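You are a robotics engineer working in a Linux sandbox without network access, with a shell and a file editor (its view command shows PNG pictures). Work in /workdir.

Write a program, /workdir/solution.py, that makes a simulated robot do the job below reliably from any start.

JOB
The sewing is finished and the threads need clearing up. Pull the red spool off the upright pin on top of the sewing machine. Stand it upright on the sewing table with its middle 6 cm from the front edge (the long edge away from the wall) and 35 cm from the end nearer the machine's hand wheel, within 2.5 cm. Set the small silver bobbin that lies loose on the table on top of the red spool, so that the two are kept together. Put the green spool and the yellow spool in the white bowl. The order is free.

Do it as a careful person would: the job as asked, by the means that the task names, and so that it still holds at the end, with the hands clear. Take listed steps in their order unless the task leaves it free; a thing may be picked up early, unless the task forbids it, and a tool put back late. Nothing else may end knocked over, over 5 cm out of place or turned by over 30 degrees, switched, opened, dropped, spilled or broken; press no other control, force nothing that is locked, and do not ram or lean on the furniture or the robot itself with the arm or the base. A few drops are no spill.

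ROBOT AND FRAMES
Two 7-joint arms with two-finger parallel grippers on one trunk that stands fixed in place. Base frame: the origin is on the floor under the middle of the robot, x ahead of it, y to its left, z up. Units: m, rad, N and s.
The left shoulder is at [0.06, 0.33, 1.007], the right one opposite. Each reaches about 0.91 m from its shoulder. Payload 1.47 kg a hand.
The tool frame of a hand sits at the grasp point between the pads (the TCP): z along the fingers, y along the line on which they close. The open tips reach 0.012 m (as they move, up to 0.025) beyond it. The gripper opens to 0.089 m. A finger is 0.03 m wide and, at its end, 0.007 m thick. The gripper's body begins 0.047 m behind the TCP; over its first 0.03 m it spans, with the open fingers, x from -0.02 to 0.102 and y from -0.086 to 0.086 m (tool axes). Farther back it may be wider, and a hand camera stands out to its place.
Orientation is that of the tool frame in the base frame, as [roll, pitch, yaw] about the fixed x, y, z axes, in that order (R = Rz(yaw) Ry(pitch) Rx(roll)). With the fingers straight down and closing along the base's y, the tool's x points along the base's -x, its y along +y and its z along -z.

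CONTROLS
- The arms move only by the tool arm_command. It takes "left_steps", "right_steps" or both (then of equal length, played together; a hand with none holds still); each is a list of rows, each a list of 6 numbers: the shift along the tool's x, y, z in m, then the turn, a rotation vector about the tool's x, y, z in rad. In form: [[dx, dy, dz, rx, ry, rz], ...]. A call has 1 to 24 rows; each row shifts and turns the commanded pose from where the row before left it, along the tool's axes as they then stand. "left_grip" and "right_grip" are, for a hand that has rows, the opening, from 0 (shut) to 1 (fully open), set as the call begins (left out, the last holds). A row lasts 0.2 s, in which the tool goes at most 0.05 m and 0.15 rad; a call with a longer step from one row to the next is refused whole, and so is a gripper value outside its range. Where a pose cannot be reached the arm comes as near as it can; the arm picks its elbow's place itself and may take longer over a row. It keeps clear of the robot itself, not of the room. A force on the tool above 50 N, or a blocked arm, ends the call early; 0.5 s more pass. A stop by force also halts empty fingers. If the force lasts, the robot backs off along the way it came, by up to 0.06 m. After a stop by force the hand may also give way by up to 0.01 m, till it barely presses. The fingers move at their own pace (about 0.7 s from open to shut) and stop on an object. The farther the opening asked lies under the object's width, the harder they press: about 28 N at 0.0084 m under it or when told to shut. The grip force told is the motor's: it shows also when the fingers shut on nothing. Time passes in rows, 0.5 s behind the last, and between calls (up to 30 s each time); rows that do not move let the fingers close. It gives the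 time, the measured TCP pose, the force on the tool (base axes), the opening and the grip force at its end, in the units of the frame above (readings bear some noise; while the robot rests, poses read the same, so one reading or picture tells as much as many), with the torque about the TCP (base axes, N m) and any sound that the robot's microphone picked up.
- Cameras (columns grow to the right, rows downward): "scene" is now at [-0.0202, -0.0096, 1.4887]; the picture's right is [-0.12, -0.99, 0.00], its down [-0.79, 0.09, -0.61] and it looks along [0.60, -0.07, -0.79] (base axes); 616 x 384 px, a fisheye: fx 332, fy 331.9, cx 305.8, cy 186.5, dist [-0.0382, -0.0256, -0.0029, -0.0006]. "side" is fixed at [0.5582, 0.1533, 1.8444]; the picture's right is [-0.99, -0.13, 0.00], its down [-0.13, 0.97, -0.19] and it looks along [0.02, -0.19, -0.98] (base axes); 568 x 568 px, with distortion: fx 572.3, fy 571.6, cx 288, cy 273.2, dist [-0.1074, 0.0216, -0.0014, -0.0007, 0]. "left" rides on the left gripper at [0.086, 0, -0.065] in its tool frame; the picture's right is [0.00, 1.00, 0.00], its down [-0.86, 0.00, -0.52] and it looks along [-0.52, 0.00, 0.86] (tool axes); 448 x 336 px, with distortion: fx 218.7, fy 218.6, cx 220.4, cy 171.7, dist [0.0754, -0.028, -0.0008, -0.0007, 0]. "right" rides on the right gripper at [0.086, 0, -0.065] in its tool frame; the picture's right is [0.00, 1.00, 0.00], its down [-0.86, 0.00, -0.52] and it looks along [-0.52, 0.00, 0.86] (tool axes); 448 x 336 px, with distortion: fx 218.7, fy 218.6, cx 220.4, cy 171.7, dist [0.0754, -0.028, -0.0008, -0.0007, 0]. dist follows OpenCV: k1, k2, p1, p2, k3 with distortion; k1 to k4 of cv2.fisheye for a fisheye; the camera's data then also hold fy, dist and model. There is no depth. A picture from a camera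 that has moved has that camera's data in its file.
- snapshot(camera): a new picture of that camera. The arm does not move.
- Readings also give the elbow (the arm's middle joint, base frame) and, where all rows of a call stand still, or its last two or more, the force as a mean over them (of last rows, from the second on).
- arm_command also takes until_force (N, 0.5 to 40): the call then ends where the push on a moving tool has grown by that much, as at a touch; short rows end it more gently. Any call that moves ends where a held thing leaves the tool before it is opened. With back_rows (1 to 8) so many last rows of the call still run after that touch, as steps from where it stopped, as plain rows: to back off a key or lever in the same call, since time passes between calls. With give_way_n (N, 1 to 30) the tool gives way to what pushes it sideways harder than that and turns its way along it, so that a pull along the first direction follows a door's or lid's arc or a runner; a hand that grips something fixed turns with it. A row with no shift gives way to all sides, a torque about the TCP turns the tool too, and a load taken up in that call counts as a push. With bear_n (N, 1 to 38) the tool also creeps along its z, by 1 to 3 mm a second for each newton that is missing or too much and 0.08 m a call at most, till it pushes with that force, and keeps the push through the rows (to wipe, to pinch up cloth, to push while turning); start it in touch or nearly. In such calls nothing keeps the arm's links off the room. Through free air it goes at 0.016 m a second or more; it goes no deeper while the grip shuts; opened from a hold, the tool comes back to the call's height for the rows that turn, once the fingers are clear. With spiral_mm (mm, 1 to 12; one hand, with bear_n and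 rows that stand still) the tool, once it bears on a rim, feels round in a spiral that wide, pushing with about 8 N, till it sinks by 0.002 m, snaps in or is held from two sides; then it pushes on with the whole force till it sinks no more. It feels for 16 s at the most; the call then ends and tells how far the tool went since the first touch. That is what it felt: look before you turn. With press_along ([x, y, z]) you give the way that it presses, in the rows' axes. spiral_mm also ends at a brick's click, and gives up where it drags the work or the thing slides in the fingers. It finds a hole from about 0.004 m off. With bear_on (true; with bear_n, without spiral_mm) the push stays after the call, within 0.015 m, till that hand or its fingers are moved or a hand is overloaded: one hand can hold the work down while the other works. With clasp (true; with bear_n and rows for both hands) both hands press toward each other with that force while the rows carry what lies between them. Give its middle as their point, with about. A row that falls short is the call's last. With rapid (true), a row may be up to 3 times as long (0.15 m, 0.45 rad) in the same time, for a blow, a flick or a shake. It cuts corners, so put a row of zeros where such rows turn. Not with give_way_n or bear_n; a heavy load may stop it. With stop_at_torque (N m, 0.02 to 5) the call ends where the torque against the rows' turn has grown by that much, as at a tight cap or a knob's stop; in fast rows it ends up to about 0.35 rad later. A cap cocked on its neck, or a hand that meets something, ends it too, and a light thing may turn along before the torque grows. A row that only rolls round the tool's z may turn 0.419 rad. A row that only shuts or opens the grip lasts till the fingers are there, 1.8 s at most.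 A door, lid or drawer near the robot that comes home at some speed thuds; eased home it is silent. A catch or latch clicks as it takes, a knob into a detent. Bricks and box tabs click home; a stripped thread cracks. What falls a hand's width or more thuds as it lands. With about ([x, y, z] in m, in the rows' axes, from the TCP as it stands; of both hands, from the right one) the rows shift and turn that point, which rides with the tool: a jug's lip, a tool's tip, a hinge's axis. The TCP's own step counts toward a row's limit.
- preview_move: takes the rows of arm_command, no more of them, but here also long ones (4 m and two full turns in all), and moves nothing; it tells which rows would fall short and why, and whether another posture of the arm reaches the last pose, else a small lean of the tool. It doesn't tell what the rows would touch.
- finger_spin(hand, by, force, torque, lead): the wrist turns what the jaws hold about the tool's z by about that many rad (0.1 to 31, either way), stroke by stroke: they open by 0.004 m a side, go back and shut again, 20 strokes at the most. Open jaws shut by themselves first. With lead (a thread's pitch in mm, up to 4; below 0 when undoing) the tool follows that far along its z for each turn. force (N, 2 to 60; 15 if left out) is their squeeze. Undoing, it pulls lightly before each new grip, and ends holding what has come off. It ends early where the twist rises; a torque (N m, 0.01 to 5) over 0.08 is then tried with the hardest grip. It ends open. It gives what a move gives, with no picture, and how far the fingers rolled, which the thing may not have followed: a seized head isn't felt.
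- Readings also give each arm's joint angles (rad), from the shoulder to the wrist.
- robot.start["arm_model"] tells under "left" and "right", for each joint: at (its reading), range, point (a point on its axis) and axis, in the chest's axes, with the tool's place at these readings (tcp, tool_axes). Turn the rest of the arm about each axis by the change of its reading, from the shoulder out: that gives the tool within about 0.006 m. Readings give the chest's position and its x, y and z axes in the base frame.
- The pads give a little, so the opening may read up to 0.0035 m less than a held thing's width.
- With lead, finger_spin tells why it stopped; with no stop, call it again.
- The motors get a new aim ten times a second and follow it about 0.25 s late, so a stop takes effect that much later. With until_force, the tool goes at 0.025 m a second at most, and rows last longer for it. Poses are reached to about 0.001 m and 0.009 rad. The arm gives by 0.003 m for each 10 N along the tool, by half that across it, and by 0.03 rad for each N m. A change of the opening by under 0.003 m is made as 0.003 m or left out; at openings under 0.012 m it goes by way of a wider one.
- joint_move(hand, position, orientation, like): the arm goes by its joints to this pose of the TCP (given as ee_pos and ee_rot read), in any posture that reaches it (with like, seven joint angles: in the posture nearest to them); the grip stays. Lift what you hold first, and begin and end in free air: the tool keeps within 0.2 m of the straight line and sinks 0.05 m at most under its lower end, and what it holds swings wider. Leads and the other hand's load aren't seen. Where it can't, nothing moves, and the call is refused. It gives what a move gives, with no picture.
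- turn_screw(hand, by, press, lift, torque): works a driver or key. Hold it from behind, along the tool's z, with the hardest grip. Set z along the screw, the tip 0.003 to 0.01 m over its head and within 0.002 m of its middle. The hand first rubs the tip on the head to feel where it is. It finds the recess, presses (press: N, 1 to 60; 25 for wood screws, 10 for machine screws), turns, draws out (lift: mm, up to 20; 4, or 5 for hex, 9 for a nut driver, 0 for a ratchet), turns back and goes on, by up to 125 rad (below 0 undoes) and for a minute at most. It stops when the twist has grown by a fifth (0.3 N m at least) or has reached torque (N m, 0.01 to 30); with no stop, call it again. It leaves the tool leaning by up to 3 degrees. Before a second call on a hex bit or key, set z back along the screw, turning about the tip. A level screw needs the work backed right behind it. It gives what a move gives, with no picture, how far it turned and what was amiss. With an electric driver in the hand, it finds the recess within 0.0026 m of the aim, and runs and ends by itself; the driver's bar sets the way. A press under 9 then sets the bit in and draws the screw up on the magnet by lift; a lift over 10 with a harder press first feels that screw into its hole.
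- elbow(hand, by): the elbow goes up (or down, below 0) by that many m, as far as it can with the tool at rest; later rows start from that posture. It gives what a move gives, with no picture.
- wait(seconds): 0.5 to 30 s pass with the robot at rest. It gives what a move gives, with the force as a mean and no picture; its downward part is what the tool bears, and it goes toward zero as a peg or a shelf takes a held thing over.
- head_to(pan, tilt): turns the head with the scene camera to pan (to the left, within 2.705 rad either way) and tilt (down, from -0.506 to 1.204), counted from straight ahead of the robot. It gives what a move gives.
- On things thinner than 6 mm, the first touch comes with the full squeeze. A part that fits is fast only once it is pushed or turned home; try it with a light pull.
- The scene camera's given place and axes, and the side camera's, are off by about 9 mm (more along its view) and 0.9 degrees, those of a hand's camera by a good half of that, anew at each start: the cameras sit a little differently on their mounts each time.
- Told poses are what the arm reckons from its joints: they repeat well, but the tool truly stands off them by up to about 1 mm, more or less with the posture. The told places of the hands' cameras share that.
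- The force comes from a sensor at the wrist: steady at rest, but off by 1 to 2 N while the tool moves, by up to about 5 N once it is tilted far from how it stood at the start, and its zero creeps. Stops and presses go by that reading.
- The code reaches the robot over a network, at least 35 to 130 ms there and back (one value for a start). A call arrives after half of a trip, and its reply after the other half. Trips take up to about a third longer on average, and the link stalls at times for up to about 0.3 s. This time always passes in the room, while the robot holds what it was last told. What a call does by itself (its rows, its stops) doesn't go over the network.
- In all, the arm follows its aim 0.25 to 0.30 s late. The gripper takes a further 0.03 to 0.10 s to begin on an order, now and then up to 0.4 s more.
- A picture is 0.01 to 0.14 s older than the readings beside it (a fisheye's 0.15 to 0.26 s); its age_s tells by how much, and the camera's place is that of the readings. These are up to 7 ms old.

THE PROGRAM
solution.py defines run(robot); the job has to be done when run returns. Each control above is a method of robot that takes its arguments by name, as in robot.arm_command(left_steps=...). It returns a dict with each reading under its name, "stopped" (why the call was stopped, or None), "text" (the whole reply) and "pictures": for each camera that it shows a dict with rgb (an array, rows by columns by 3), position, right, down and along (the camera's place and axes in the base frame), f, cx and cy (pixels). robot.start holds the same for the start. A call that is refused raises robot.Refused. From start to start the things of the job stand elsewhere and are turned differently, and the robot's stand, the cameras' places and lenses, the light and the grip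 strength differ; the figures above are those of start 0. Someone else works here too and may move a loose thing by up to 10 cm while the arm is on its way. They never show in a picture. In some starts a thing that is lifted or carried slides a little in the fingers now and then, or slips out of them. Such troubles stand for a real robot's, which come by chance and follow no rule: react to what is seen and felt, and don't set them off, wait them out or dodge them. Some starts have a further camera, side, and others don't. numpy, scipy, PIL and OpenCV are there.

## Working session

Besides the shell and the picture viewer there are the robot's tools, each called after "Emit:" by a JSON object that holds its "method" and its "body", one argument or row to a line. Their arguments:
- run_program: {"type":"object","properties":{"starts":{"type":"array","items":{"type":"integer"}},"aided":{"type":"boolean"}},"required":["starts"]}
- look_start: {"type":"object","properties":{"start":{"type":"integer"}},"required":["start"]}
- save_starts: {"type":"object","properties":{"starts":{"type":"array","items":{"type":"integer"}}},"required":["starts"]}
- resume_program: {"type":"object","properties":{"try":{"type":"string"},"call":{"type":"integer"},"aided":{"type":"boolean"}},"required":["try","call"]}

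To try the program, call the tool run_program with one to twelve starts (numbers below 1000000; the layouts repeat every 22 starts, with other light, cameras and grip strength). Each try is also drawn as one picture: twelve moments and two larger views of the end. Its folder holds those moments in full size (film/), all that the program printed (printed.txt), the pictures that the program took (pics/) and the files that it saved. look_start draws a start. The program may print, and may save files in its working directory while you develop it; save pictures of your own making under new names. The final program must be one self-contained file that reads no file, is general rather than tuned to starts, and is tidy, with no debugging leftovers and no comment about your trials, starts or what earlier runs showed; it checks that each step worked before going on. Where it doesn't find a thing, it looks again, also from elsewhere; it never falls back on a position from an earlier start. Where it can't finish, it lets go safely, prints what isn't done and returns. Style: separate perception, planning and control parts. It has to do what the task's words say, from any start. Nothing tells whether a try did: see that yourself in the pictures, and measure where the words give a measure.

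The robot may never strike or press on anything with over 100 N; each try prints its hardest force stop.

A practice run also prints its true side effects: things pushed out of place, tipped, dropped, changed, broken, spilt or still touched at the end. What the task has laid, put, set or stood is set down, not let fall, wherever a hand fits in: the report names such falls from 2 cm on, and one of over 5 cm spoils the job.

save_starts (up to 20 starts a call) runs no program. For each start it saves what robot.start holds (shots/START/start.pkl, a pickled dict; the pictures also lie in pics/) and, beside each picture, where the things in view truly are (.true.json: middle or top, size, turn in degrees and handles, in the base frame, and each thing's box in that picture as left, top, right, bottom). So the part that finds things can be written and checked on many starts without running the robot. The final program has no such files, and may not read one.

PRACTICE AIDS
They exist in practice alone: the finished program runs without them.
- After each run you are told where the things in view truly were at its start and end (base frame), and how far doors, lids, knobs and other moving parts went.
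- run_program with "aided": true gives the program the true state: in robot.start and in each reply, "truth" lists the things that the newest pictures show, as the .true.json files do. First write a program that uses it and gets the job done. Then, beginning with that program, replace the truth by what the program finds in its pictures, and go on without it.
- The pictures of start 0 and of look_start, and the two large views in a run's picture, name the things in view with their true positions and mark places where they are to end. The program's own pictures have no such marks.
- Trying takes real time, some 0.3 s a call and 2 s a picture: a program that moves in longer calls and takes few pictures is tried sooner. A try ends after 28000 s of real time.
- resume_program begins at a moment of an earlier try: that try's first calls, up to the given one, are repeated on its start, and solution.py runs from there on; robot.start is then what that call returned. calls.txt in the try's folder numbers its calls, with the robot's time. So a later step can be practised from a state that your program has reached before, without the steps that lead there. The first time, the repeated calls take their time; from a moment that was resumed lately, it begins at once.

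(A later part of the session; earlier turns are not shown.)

Emit:
{"method": "run_program", "body": {
  "starts": [2222,2223,2224,2225,2226,2227,2228,2229,2230,2231,2232]
}}

```text
start 2222: the program ran to its end; ended at 260 s after 206 calls; force stops 0; side effects: none; picture: runs/031_start2222/film.png
truly, at the start (base frame, m): thread spool middle [0.765, 0.06, 0.991], turned 0.0 degrees; sewing table middle [0.765, 0.17, 0.378], turned -90.0 degrees; bobbin middle [0.7, -0.093, 0.766], turned -95.0 degrees; thread spool middle [0.611, -0.269, 0.783], turned -127.0 degrees; batter bowl middle [0.582, 0.222, 0.794], turned -10.0 degrees; thread spool middle [0.54, -0.154, 0.783], turned -163.0 degrees
truly, at the end (base frame, m): thread spool middle [0.585, 0.04, 0.783], turned 6.0 degrees; sewing table middle [0.765, 0.17, 0.378], turned -90.0 degrees; bobbin middle [0.586, 0.04, 0.813], turned -111.0 degrees; thread spool middle [0.594, 0.205, 0.799], turned -125.0 degrees; batter bowl middle [0.582, 0.222, 0.794], turned -10.0 degrees; thread spool middle [0.574, 0.236, 0.793], turned -63.0 degrees; cloth patch middle [0.668, 0.528, 0.761], its own corners [[0.587, 0.609, 0.761], [0.588, 0.451, 0.761], [0.745, 0.449, 0.763], [0.744, 0.607, 0.761]], 100% lying open; top do key middle [0.684, 0.715, 0.915], slid to -0.0 (shut 0.0, open 0.007); high si key middle [0.684, 0.74, 0.915], slid to -0.0 (shut 0.0, open 0.007)
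truly, parts that move: top do key slides from 0 (shut) to 7 (open) mm: -0 at the start, -0 to -0 on the way, -0 at the end; high si key slides from 0 (shut) to 7 (open) mm: -0 at the start, -0 to -0 on the way, -0 at the end; sewing machine wheel turns from 0 (shut) to 360 (open) degrees: 0 at the start, 0 to 0 on the way, 0 at the end; upper right sewing drawer slides from 0 (shut) to 281 (open) mm: 0 at the start, 0 to 0 on the way, 0 at the end; bottom right notions cabinet drawer slides from 0 (shut) to 125 (open) mm: 0 at the start, 0 to 0 on the way, 0 at the end; third right notions cabinet drawer slides from 0 (shut) to 125 (open) mm: 0 at the start, 0 to 0 on the way, 0 at the end; bottom third notions cabinet drawer slides from 0 (shut) to 125 (open) mm: 0 at the start, 0 to 0 on the way, 0 at the end; lower right sewing drawer slides from 0 (shut) to 281 (open) mm: 0 at the start, 0 to 0 on the way, 0 at the end
Starting over: the load slipped out of the right hand.
Done.

start 2223: the program ran to its end; ended at 289 s after 244 calls; force stops 0; side effects: none; picture: runs/031_start2223/film.png
truly, at the start (base frame, m): thread spool middle [0.765, 0.01, 0.991], turned 0.0 degrees; sewing table middle [0.765, 0.12, 0.378], turned -90.0 degrees; bobbin middle [0.576, -0.149, 0.766], turned -169.0 degrees; thread spool middle [0.646, -0.176, 0.783], turned -118.0 degrees; batter bowl middle [0.584, 0.24, 0.794], turned 96.0 degrees; thread spool middle [0.769, -0.303, 0.783], turned -22.0 degrees
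truly, at the end (base frame, m): thread spool middle [0.586, -0.01, 0.783], turned 4.0 degrees; sewing table middle [0.765, 0.12, 0.378], turned -90.0 degrees; bobbin middle [0.585, -0.01, 0.813], turned -158.0 degrees; thread spool middle [0.596, 0.254, 0.802], turned -96.0 degrees; batter bowl middle [0.584, 0.24, 0.794], turned 96.0 degrees; thread spool middle [0.589, 0.224, 0.802], turned -22.0 degrees; top do key middle [0.684, 0.665, 0.915], slid to -0.0 (shut 0.0, open 0.007); cloth patch middle [0.668, 0.478, 0.761], its own corners [[0.587, 0.559, 0.761], [0.588, 0.401, 0.761], [0.745, 0.399, 0.763], [0.744, 0.557, 0.761]], 100% lying open; high si key middle [0.684, 0.69, 0.915], slid to -0.0 (shut 0.0, open 0.007); high la key middle [0.684, 0.715, 0.915], slid to -0.0 (shut 0.0, open 0.007)
truly, parts that move: top do key slides from 0 (shut) to 7 (open) mm: -0 at the start, -0 to -0 on the way, -0 at the end; high si key slides from 0 (shut) to 7 (open) mm: -0 at the start, -0 to -0 on the way, -0 at the end; high la key slides from 0 (shut) to 7 (open) mm: -0 at the start, -0 to -0 on the way, -0 at the end; high sol key slides from 0 (shut) to 7 (open) mm: -0 at the start, -0 to -0 on the way, -0 at the end; sewing machine wheel turns from 0 (shut) to 360 (open) degrees: 0 at the start, 0 to 0 on the way, 0 at the end; upper right sewing drawer slides from 0 (shut) to 281 (open) mm: 0 at the start, 0 to 0 on the way, 0 at the end; bottom right notions cabinet drawer slides from 0 (shut) to 125 (open) mm: 0 at the start, 0 to 0 on the way, 0 at the end; third right notions cabinet drawer slides from 0 (shut) to 125 (open) mm: 0 at the start, 0 to 0 on the way, 0 at the end
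Starting over: the load slipped out of the right hand.
Starting over: the load slipped out of the right hand.
Done.

start 2224: the program ran to its end; ended at 244 s after 221 calls; force stops 0; side effects: none; picture: runs/031_start2224/film.png
truly, at the start (base frame, m): thread spool middle [0.765, 0.06, 0.991], turned 0.0 degrees; sewing table middle [0.765, 0.17, 0.378], turned -90.0 degrees; bobbin middle [0.734, -0.127, 0.766], turned 134.0 degrees; thread spool middle [0.693, -0.178, 0.783], turned 99.0 degrees; batter bowl middle [0.591, 0.173, 0.794], turned -159.0 degrees; thread spool middle [0.57, -0.28, 0.783], turned 12.0 degrees
truly, at the end (base frame, m): thread spool middle [0.585, 0.04, 0.783], turned 6.0 degrees; sewing table middle [0.765, 0.17, 0.378], turned -90.0 degrees; bobbin middle [0.585, 0.039, 0.813], turned 29.0 degrees; thread spool middle [0.579, 0.161, 0.802], turned 129.0 degrees; batter bowl middle [0.591, 0.173, 0.794], turned -159.0 degrees; thread spool middle [0.604, 0.183, 0.802], turned 38.0 degrees; cloth patch middle [0.668, 0.528, 0.761], its own corners [[0.587, 0.609, 0.761], [0.588, 0.451, 0.761], [0.745, 0.449, 0.763], [0.744, 0.607, 0.761]], 100% lying open
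truly, parts that move: top do key slides from 0 (shut) to 7 (open) mm: -0 at the start, -0 to -0 on the way, -0 at the end; high si key slides from 0 (shut) to 7 (open) mm: -0 at the start, -0 to -0 on the way, -0 at the end; sewing machine wheel turns from 0 (shut) to 360 (open) degrees: 0 at the start, 0 to 0 on the way, 0 at the end; upper right sewing drawer slides from 0 (shut) to 281 (open) mm: 0 at the start, 0 to 0 on the way, 0 at the end; bottom right notions cabinet drawer slides from 0 (shut) to 125 (open) mm: 0 at the start, 0 to 0 on the way, 0 at the end; third right notions cabinet drawer slides from 0 (shut) to 125 (open) mm: 0 at the start, 0 to 0 on the way, 0 at the end; bottom third notions cabinet drawer slides from 0 (shut) to 125 (open) mm: 0 at the start, 0 to 0 on the way, 0 at the end; lower right sewing drawer slides from 0 (shut) to 281 (open) mm: 0 at the start, 0 to 0 on the way, 0 at the end
Starting over: the load slipped out of the right hand.
Done.

start 2225: the program ran to its end; ended at 283 s after 261 calls; force stops 0; side effects: none; picture: runs/031_start2225/film.png
truly, at the start (base frame, m): thread spool middle [0.765, 0.06, 0.991], turned 0.0 degrees; sewing table middle [0.765, 0.17, 0.378], turned -90.0 degrees; bobbin middle [0.662, 0.062, 0.766], turned 78.0 degrees; thread spool middle [0.706, -0.221, 0.783], turned 37.0 degrees; batter bowl middle [0.607, 0.248, 0.794], turned 88.0 degrees; thread spool middle [0.692, -0.127, 0.783], turned -23.0 degrees
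truly, at the end (base frame, m): thread spool middle [0.587, 0.041, 0.783], turned 6.0 degrees; sewing table middle [0.765, 0.17, 0.378], turned -90.0 degrees; bobbin middle [0.59, 0.04, 0.813], turned 10.0 degrees; thread spool middle [0.591, 0.246, 0.802], turned 14.0 degrees; batter bowl middle [0.607, 0.248, 0.794], turned 88.0 degrees; thread spool middle [0.62, 0.26, 0.802], turned 5.0 degrees; cloth patch middle [0.668, 0.528, 0.761], its own corners [[0.587, 0.609, 0.761], [0.588, 0.451, 0.761], [0.745, 0.449, 0.763], [0.744, 0.607, 0.761]], 100% lying open
truly, parts that move: top do key slides from 0 (shut) to 7 (open) mm: -0 at the start, -0 to -0 on the way, -0 at the end; sewing machine wheel turns from 0 (shut) to 360 (open) degrees: 0 at the start, 0 to 0 on the way, 0 at the end; upper right sewing drawer slides from 0 (shut) to 281 (open) mm: 0 at the start, 0 to 0 on the way, 0 at the end; bottom right notions cabinet drawer slides from 0 (shut) to 125 (open) mm: 0 at the start, 0 to 0 on the way, 0 at the end; third right notions cabinet drawer slides from 0 (shut) to 125 (open) mm: 0 at the start, 0 to 0 on the way, 0 at the end; bottom third notions cabinet drawer slides from 0 (shut) to 125 (open) mm: 0 at the start, 0 to 0 on the way, 0 at the end; lower right sewing drawer slides from 0 (shut) to 281 (open) mm: 0 at the start, 0 to 0 on the way, 0 at the end; presser foot lever slides from 0 (shut) to 20 (open) mm: 0 at the start, 0 to 0 on the way, 0 at the end
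Starting over: the load slipped out of the right hand.
Starting over: the load slipped out of the right hand.
Done.

start 2226: the program ran to its end; ended at 295 s after 261 calls; force stops 0; side effects: none; picture: runs/031_start2226/film.png
truly, at the start (base frame, m): thread spool middle [0.765, 0.06, 0.991], turned 0.0 degrees; sewing table middle [0.765, 0.17, 0.378], turned -90.0 degrees; bobbin middle [0.645, -0.168, 0.766], turned -167.0 degrees; thread spool middle [0.583, -0.219, 0.783], turned -166.0 degrees; batter bowl middle [0.612, 0.233, 0.794], turned -178.0 degrees; thread spool middle [0.672, -0.108, 0.783], turned 130.0 degrees
truly, at the end (base frame, m): thread spool middle [0.586, 0.041, 0.783], turned 6.0 degrees; sewing table middle [0.765, 0.17, 0.378], turned -90.0 degrees; bobbin middle [0.587, 0.042, 0.813], turned -148.0 degrees; thread spool middle [0.628, 0.228, 0.802], turned -139.0 degrees; batter bowl middle [0.612, 0.233, 0.794], turned -178.0 degrees; thread spool middle [0.594, 0.236, 0.802], turned 139.0 degrees; cloth patch middle [0.668, 0.528, 0.761], its own corners [[0.587, 0.609, 0.761], [0.588, 0.451, 0.761], [0.745, 0.449, 0.763], [0.744, 0.607, 0.761]], 100% lying open; needle bar middle [0.765, 0.27, 0.826], slid to 0.0 (shut 0.0, open 0.021)
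truly, parts that move: top do key slides from 0 (shut) to 7 (open) mm: -0 at the start, -0 to -0 on the way, -0 at the end; sewing machine wheel turns from 0 (shut) to 360 (open) degrees: 0 at the start, 0 to 0 on the way, 0 at the end; upper right sewing drawer slides from 0 (shut) to 281 (open) mm: 0 at the start, 0 to 0 on the way, 0 at the end; bottom right notions cabinet drawer slides from 0 (shut) to 125 (open) mm: 0 at the start, 0 to 0 on the way, 0 at the end; third right notions cabinet drawer slides from 0 (shut) to 125 (open) mm: 0 at the start, 0 to 0 on the way, 0 at the end; bottom third notions cabinet drawer slides from 0 (shut) to 125 (open) mm: 0 at the start, 0 to 0 on the way, 0 at the end; lower right sewing drawer slides from 0 (shut) to 281 (open) mm: 0 at the start, 0 to 0 on the way, 0 at the end; presser foot lever slides from 0 (shut) to 20 (open) mm: 0 at the start, 0 to 0 on the way, 0 at the end
Starting over: the left hand fell short of its pose.
Done.

start 2227: the program ran to its end; ended at 240 s after 219 calls; force stops 0; side effects: none; picture: runs/031_start2227/film.png
truly, at the start (base frame, m): thread spool middle [0.765, 0.11, 0.991], turned 0.0 degrees; sewing table middle [0.765, 0.22, 0.378], turned -90.0 degrees; bobbin middle [0.746, -0.232, 0.766], turned -44.0 degrees; thread spool middle [0.723, -0.058, 0.783], turned -45.0 degrees; batter bowl middle [0.597, 0.253, 0.794], turned 41.0 degrees; thread spool middle [0.546, 0.011, 0.783], turned -15.0 degrees
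truly, at the end (base frame, m): thread spool middle [0.587, 0.09, 0.783], turned 10.0 degrees; sewing table middle [0.765, 0.22, 0.378], turned -90.0 degrees; bobbin middle [0.587, 0.09, 0.813], turned -7.0 degrees; thread spool middle [0.579, 0.255, 0.805], turned -54.0 degrees; batter bowl middle [0.597, 0.253, 0.794], turned 41.0 degrees; thread spool middle [0.615, 0.25, 0.802], turned 11.0 degrees; needle bar middle [0.765, 0.32, 0.826], slid to 0.0 (shut 0.0, open 0.021); cloth patch middle [0.668, 0.578, 0.761], its own corners [[0.587, 0.659, 0.761], [0.588, 0.501, 0.761], [0.745, 0.499, 0.763], [0.744, 0.657, 0.761]], 100% lying open; presser foot lever middle [0.782, 0.328, 0.822], slid to 0.0 (shut 0.0, open 0.02)
truly, parts that move: presser foot lever slides from 0 (shut) to 20 (open) mm: 0 at the start, 0 to 0 on the way, 0 at the end; sewing machine wheel turns from 0 (shut) to 360 (open) degrees: 0 at the start, 0 to 0 on the way, 0 at the end; upper right sewing drawer slides from 0 (shut) to 281 (open) mm: 0 at the start, 0 to 0 on the way, 0 at the end; bottom right notions cabinet drawer slides from 0 (shut) to 125 (open) mm: 0 at the start, 0 to 0 on the way, 0 at the end; third right notions cabinet drawer slides from 0 (shut) to 125 (open) mm: 0 at the start, 0 to 0 on the way, 0 at the end; bottom third notions cabinet drawer slides from 0 (shut) to 125 (open) mm: 0 at the start, 0 to 0 on the way, 0 at the end; lower right sewing drawer slides from 0 (shut) to 281 (open) mm: 0 at the start, 0 to 0 on the way, 0 at the end; needle bar slides from 0 (shut) to 21 (open) mm: 0 at the start, 0 to 0 on the way, 0 at the end
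Done.

start 2228: the program ran to its end; ended at 195 s after 193 calls; force stops 0; side effects: none; picture: runs/031_start2228/film.png
truly, at the start (base frame, m): thread spool middle [0.815, 0.01, 0.991], turned 0.0 degrees; sewing table middle [0.815, 0.12, 0.378], turned -90.0 degrees; bobbin middle [0.749, -0.338, 0.766], turned -133.0 degrees; thread spool middle [0.667, -0.098, 0.783], turned -141.0 degrees; batter bowl middle [0.65, 0.156, 0.794], turned -123.0 degrees; thread spool middle [0.783, -0.203, 0.783], turned 77.0 degrees
truly, at the end (base frame, m): thread spool middle [0.635, -0.011, 0.783], turned 5.0 degrees; sewing table middle [0.815, 0.12, 0.378], turned -90.0 degrees; bobbin middle [0.636, -0.012, 0.813], turned -104.0 degrees; thread spool middle [0.664, 0.167, 0.802], turned -119.0 degrees; batter bowl middle [0.65, 0.156, 0.794], turned -123.0 degrees; thread spool middle [0.637, 0.145, 0.802], turned 116.0 degrees; top do key middle [0.734, 0.665, 0.915], slid to -0.0 (shut 0.0, open 0.007); cloth patch middle [0.718, 0.478, 0.761], its own corners [[0.637, 0.559, 0.761], [0.638, 0.401, 0.761], [0.795, 0.399, 0.763], [0.794, 0.557, 0.761]], 100% lying open; high si key middle [0.734, 0.69, 0.915], slid to -0.0 (shut 0.0, open 0.007)
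truly, parts that move: top do key slides from 0 (shut) to 7 (open) mm: -0 at the start, -0 to -0 on the way, -0 at the end; high si key slides from 0 (shut) to 7 (open) mm: -0 at the start, -0 to -0 on the way, -0 at the end; sewing machine wheel turns from 0 (shut) to 360 (open) degrees: 0 at the start, 0 to 0 on the way, 0 at the end; upper right sewing drawer slides from 0 (shut) to 281 (open) mm: 0 at the start, 0 to 0 on the way, 0 at the end; bottom right notions cabinet drawer slides from 0 (shut) to 125 (open) mm: 0 at the start, 0 to 0 on the way, 0 at the end; third right notions cabinet drawer slides from 0 (shut) to 125 (open) mm: 0 at the start, 0 to 0 on the way, 0 at the end; lower right sewing drawer slides from 0 (shut) to 281 (open) mm: 0 at the start, 0 to 0 on the way, 0 at the end; presser foot lever slides from 0 (shut) to 20 (open) mm: 0 at the start, 0 to 0 on the way, 0 at the end
Done.

start 2229: the program ran to its end; ended at 191 s after 180 calls; force stops 0; side effects: none; picture: runs/031_start2229/film.png
truly, at the start (base frame, m): thread spool middle [0.765, 0.06, 0.991], turned 0.0 degrees; sewing table middle [0.765, 0.17, 0.378], turned -90.0 degrees; bobbin middle [0.587, 0.091, 0.766], turned 85.0 degrees; thread spool middle [0.654, -0.131, 0.783], turned -148.0 degrees; batter bowl middle [0.61, 0.2, 0.794], turned 0.0 degrees; thread spool middle [0.688, -0.279, 0.783], turned 117.0 degrees
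truly, at the end (base frame, m): thread spool middle [0.585, 0.039, 0.783], turned 7.0 degrees; sewing table middle [0.765, 0.17, 0.378], turned -90.0 degrees; bobbin middle [0.584, 0.037, 0.813], turned 42.0 degrees; thread spool middle [0.623, 0.211, 0.802], turned -131.0 degrees; batter bowl middle [0.61, 0.2, 0.794], turned 0.0 degrees; thread spool middle [0.596, 0.187, 0.802], turned 145.0 degrees; cloth patch middle [0.668, 0.528, 0.761], its own corners [[0.587, 0.609, 0.761], [0.588, 0.451, 0.761], [0.745, 0.449, 0.763], [0.744, 0.607, 0.761]], 100% lying open; top do key middle [0.684, 0.715, 0.915], slid to -0.0 (shut 0.0, open 0.007); high si key middle [0.684, 0.74, 0.915], slid to -0.0 (shut 0.0, open 0.007)
truly, parts that move: top do key slides from 0 (shut) to 7 (open) mm: -0 at the start, -0 to -0 on the way, -0 at the end; high si key slides from 0 (shut) to 7 (open) mm: -0 at the start, -0 to -0 on the way, -0 at the end; sewing machine wheel turns from 0 (shut) to 360 (open) degrees: 0 at the start, 0 to 0 on the way, 0 at the end; upper right sewing drawer slides from 0 (shut) to 281 (open) mm: 0 at the start, 0 to 0 on the way, 0 at the end; bottom right notions cabinet drawer slides from 0 (shut) to 125 (open) mm: 0 at the start, 0 to 0 on the way, 0 at the end; third right notions cabinet drawer slides from 0 (shut) to 125 (open) mm: 0 at the start, 0 to 0 on the way, 0 at the end; bottom third notions cabinet drawer slides from 0 (shut) to 125 (open) mm: 0 at the start, 0 to 0 on the way, 0 at the end; lower right sewing drawer slides from 0 (shut) to 281 (open) mm: 0 at the start, 0 to 0 on the way, 0 at the end
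Done.

start 2230: the program ran to its end; ended at 226 s after 218 calls; force stops 0; side effects: none; picture: runs/031_start2230/film.png
truly, at the start (base frame, m): thread spool middle [0.815, 0.11, 0.991], turned 0.0 degrees; sewing table middle [0.815, 0.22, 0.378], turned -90.0 degrees; bobbin middle [0.586, -0.187, 0.766], turned 115.0 degrees; thread spool middle [0.789, -0.161, 0.783], turned -37.0 degrees; batter bowl middle [0.631, 0.216, 0.794], turned 176.0 degrees; thread spool middle [0.819, -0.062, 0.783], turned 4.0 degrees
truly, at the end (base frame, m): thread spool middle [0.635, 0.091, 0.783], turned 21.0 degrees; sewing table middle [0.815, 0.22, 0.378], turned -90.0 degrees; bobbin middle [0.635, 0.092, 0.813], turned 135.0 degrees; thread spool middle [0.643, 0.229, 0.802], turned -19.0 degrees; batter bowl middle [0.631, 0.216, 0.794], turned 176.0 degrees; thread spool middle [0.618, 0.204, 0.805], turned 29.0 degrees
truly, parts that move: sewing machine wheel turns from 0 (shut) to 360 (open) degrees: 0 at the start, 0 to 0 on the way, 0 at the end; upper right sewing drawer slides from 0 (shut) to 281 (open) mm: 0 at the start, 0 to 0 on the way, 0 at the end; bottom right notions cabinet drawer slides from 0 (shut) to 125 (open) mm: 0 at the start, 0 to 0 on the way, 0 at the end; third right notions cabinet drawer slides from 0 (shut) to 125 (open) mm: 0 at the start, 0 to 0 on the way, 0 at the end; bottom third notions cabinet drawer slides from 0 (shut) to 125 (open) mm: 0 at the start, 0 to 0 on the way, 0 at the end; lower right sewing drawer slides from 0 (shut) to 281 (open) mm: 0 at the start, 0 to 0 on the way, 0 at the end; presser foot lever slides from 0 (shut) to 20 (open) mm: 0 at the start, 0 to 0 on the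 way, 0 at the end; needle bar slides from 0 (shut) to 21 (open) mm: 0 at the start, 0 to 0 on the way, 0 at the end
Done.

start 2231: the program ran to its end; ended at 243 s after 201 calls; force stops 0; side effects: none; picture: runs/031_start2231/film.png
truly, at the start (base frame, m): thread spool middle [0.765, 0.11, 0.991], turned 0.0 degrees; sewing table middle [0.765, 0.22, 0.378], turned -90.0 degrees; bobbin middle [0.626, -0.069, 0.766], turned 60.0 degrees; thread spool middle [0.555, -0.201, 0.783], turned -95.0 degrees; batter bowl middle [0.615, 0.239, 0.794], turned 78.0 degrees; thread spool middle [0.716, -0.124, 0.783], turned 28.0 degrees
truly, at the end (base frame, m): thread spool middle [0.586, 0.09, 0.783], turned 7.0 degrees; sewing table middle [0.765, 0.22, 0.378], turned -90.0 degrees; bobbin middle [0.585, 0.089, 0.813], turned 74.0 degrees; thread spool middle [0.633, 0.236, 0.802], turned -68.0 degrees; batter bowl middle [0.615, 0.239, 0.794], turned 78.0 degrees; thread spool middle [0.597, 0.241, 0.805], turned 43.0 degrees; needle bar middle [0.765, 0.32, 0.826], slid to 0.0 (shut 0.0, open 0.021); cloth patch middle [0.668, 0.578, 0.761], its own corners [[0.587, 0.659, 0.761], [0.588, 0.501, 0.761], [0.745, 0.499, 0.763], [0.744, 0.657, 0.761]], 100% lying open; presser foot lever middle [0.782, 0.328, 0.822], slid to 0.0 (shut 0.0, open 0.02)
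truly, parts that move: presser foot lever slides from 0 (shut) to 20 (open) mm: 0 at the start, 0 to 0 on the way, 0 at the end; sewing machine wheel turns from 0 (shut) to 360 (open) degrees: 0 at the start, 0 to 0 on the way, 0 at the end; upper right sewing drawer slides from 0 (shut) to 281 (open) mm: 0 at the start, 0 to 0 on the way, 0 at the end; bottom right notions cabinet drawer slides from 0 (shut) to 125 (open) mm: 0 at the start, 0 to 0 on the way, 0 at the end; third right notions cabinet drawer slides from 0 (shut) to 125 (open) mm: 0 at the start, 0 to 0 on the way, 0 at the end; bottom third notions cabinet drawer slides from 0 (shut) to 125 (open) mm: 0 at the start, 0 to 0 on the way, 0 at the end; second right notions cabinet drawer slides from 0 (shut) to 125 (open) mm: 0 at the start, 0 to 0 on the way, 0 at the end; lower right sewing drawer slides from 0 (shut) to 281 (open) mm: 0 at the start, 0 to 0 on the way, 0 at the end
Done.

start 2232: the program ran to its end; ended at 183 s after 174 calls; force stops 0; side effects: none; picture: runs/031_start2232/film.png
truly, at the start (base frame, m): thread spool middle [0.765, 0.06, 0.991], turned 0.0 degrees; sewing table middle [0.765, 0.17, 0.378], turned -90.0 degrees; bobbin middle [0.632, -0.028, 0.766], turned -80.0 degrees; thread spool middle [0.698, -0.117, 0.783], turned 1.0 degrees; batter bowl middle [0.611, 0.175, 0.794], turned 155.0 degrees; thread spool middle [0.788, -0.269, 0.783], turned -140.0 degrees
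truly, at the end (base frame, m): thread spool middle [0.586, 0.039, 0.783], turned 6.0 degrees; sewing table middle [0.765, 0.17, 0.378], turned -90.0 degrees; bobbin middle [0.586, 0.038, 0.813], turned -74.0 degrees; thread spool middle [0.625, 0.186, 0.802], turned 24.0 degrees; batter bowl middle [0.611, 0.175, 0.794], turned 155.0 degrees; thread spool middle [0.598, 0.163, 0.802], turned -102.0 degrees; cloth patch middle [0.668, 0.528, 0.761], its own corners [[0.587, 0.609, 0.761], [0.588, 0.451, 0.761], [0.745, 0.449, 0.763], [0.744, 0.607, 0.761]], 100% lying open; top do key middle [0.684, 0.715, 0.915], slid to -0.0 (shut 0.0, open 0.007); high si key middle [0.684, 0.74, 0.915], slid to -0.0 (shut 0.0, open 0.007)
truly, parts that move: top do key slides from 0 (shut) to 7 (open) mm: -0 at the start, -0 to -0 on the way, -0 at the end; high si key slides from 0 (shut) to 7 (open) mm: -0 at the start, -0 to -0 on the way, -0 at the end; sewing machine wheel turns from 0 (shut) to 360 (open) degrees: 0 at the start, 0 to 0 on the way, 0 at the end; upper right sewing drawer slides from 0 (shut) to 281 (open) mm: 0 at the start, 0 to 0 on the way, 0 at the end; bottom right notions cabinet drawer slides from 0 (shut) to 125 (open) mm: 0 at the start, 0 to 0 on the way, 0 at the end; third right notions cabinet drawer slides from 0 (shut) to 125 (open) mm: 0 at the start, 0 to 0 on the way, 0 at the end; bottom third notions cabinet drawer slides from 0 (shut) to 125 (open) mm: 0 at the start, 0 to 0 on the way, 0 at the end; lower right sewing drawer slides from 0 (shut) to 281 (open) mm: 0 at the start, 0 to 0 on the way, 0 at the end
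Done.
```

```bash
cd /workdir && md5sum solution.py dev/final_b.py && ls runs | tail -15 && wc -l solution.py
```

```text
a8940e01342586b3ec30b894cdbab84a  solution.py
a8940e01342586b3ec30b894cdbab84a  dev/final_b.py
030_start1150
030_start1153
030_start1156
030_start1158
031_start2222
031_start2223
031_start2224
031_start2225
031_start2226
031_start2227
031_start2228
031_start2229
031_start2230
031_start2231
031_start2232
1866 solution.py
```

```bash
cd /workdir && ls runs/031_start2226 && cat runs/031_start2226/printed.txt && sed -n 1,200p runs/031_start2226/calls.txt | cut -c1-200
```

```text
calls.txt
film
film.png
pics
printed.txt
solution.py
Starting over: the left hand fell short of its pose.
Done.
1 3.1 s joint_move
2 6.3 s joint_move
3 7.6 s head_to
4 7.7 s snapshot
5 10.4 s joint_move
6 10.6 s preview_move
7 10.6 s preview_move
8 13.0 s arm_command
9 13.1 s snapshot
10 13.3 s preview_move
11 13.4 s preview_move
12 15.8 s arm_command
13 15.9 s snapshot
14 16.1 s preview_move
15 16.2 s preview_move
16 20.9 s arm_command
17 20.9 s snapshot
18 21.2 s preview_move
19 21.3 s preview_move
20 23.9 s arm_command
21 24.0 s snapshot
22 25.2 s preview_move
23 25.3 s preview_move
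24 29.9 s arm_command
25 32.1 s joint_move
26 39.1 s joint_move
27 40.9 s joint_move
28 41.0 s preview_move
29 41.1 s preview_move
30 43.9 s arm_command
31 44.0 s snapshot
32 44.2 s preview_move
33 44.3 s preview_move
34 47.3 s arm_command
35 47.4 s snapshot
36 47.7 s preview_move
37 47.8 s preview_move
38 52.2 s arm_command
39 52.3 s snapshot
40 52.6 s preview_move
41 52.7 s preview_move
42 55.3 s arm_command
43 55.4 s snapshot
44 56.4 s preview_move
45 56.5 s preview_move
46 59.8 s arm_command
47 61.4 s joint_move
48 61.5 s preview_move
49 62.7 s arm_command
50 62.8 s preview_move
51 62.9 s preview_move
52 67.5 s arm_command
53 67.6 s snapshot
54 67.8 s preview_move
55 71.1 s arm_command
56 71.2 s snapshot
57 72.6 s arm_command
58 73.6 s arm_command
59 74.0 s preview_move
60 74.3 s preview_move
61 74.3 s preview_move
62 78.5 s arm_command
63 78.6 s preview_move
64 80.4 s arm_command
65 80.5 s preview_move
66 82.5 s arm_command
67 82.5 s snapshot
68 83.0 s preview_move
69 83.1 s preview_move
70 84.9 s arm_command
71 85.0 s snapshot
72 85.2 s preview_move
73 88.8 s arm_command
74 93.2 s arm_command
75 94.2 s arm_command
76 94.3 s preview_move
77 95.9 s arm_command
78 96.0 s snapshot
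79 96.3 s preview_move
80 96.3 s preview_move
81 99.8 s arm_command
82 99.8 s snapshot
83 103.8 s preview_move
84 104.8 s arm_command
85 105.0 s preview_move
86 105.1 s preview_move
87 109.1 s arm_command
88 109.2 s preview_move
89 110.5 s arm_command
90 110.6 s snapshot
91 110.8 s preview_move
92 114.6 s arm_command
93 114.7 s snapshot
94 116.1 s arm_command
95 117.1 s arm_command
96 117.3 s preview_move
97 117.5 s preview_move
98 117.6 s preview_move
99 118.8 s arm_command
100 118.9 s preview_move
101 121.2 s arm_command
102 121.2 s preview_move
103 123.2 s arm_command
104 123.3 s preview_move
105 125.1 s arm_command
106 125.4 s preview_move
107 125.6 s preview_move
108 125.7 s preview_move
109 127.1 s arm_command
110 128.7 s wait
111 128.9 s preview_move
112 129.0 s preview_move
113 129.1 s preview_move
114 132.0 s arm_command
115 132.0 s preview_move
116 133.6 s arm_command
117 133.7 s snapshot
118 134.0 s preview_move
119 135.7 s arm_command
120 135.7 s preview_move
121 140.3 s arm_command
122 141.4 s arm_command
123 141.4 s preview_move
124 143.1 s arm_command
125 143.1 s snapshot
126 143.4 s preview_move
127 143.5 s preview_move
128 147.3 s arm_command
129 149.3 s joint_move
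130 149.4 s snapshot
131 154.2 s preview_move
132 155.7 s arm_command
133 155.8 s preview_move
134 155.8 s preview_move
135 159.2 s arm_command
136 159.3 s snapshot
137 159.7 s preview_move
138 159.8 s preview_move
139 163.2 s arm_command
140 165.1 s joint_move
141 167.7 s joint_move
142 167.8 s preview_move
143 167.9 s preview_move
144 170.9 s arm_command
145 171.0 s snapshot
146 176.0 s preview_move
147 176.1 s preview_move
148 179.1 s arm_command
149 181.0 s joint_move
150 182.8 s joint_move
151 182.9 s preview_move
152 183.7 s arm_command
153 183.8 s preview_move
154 183.9 s preview_move
155 187.7 s arm_command
156 187.8 s snapshot
157 188.9 s arm_command
158 189.0 s preview_move
159 192.8 s arm_command
160 192.9 s snapshot
161 194.5 s arm_command
162 195.5 s arm_command
163 195.8 s preview_move
164 196.0 s preview_move
165 196.1 s preview_move
166 198.4 s arm_command
167 198.5 s preview_move
168 200.5 s arm_command
169 200.6 s snapshot
170 200.9 s preview_move
171 201.0 s preview_move
172 202.7 s arm_command
173 202.7 s snapshot
174 203.0 s preview_move
175 206.6 s arm_command
176 210.7 s arm_command
177 211.7 s arm_command
178 211.8 s preview_move
179 213.4 s arm_command
180 213.5 s snapshot
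181 213.8 s preview_move
182 213.9 s preview_move
183 215.9 s arm_command
184 216.0 s snapshot
185 218.4 s joint_move
186 221.1 s joint_move
187 221.1 s preview_move
188 223.1 s arm_command
189 223.2 s preview_move
190 223.3 s preview_move
191 227.5 s arm_command
192 227.6 s snapshot
193 229.6 s arm_command
194 230.4 s arm_command
195 230.5 s preview_move
196 233.7 s arm_command
197 233.8 s snapshot
198 235.1 s arm_command
199 235.2 s preview_move
200 236.8 s arm_command
```

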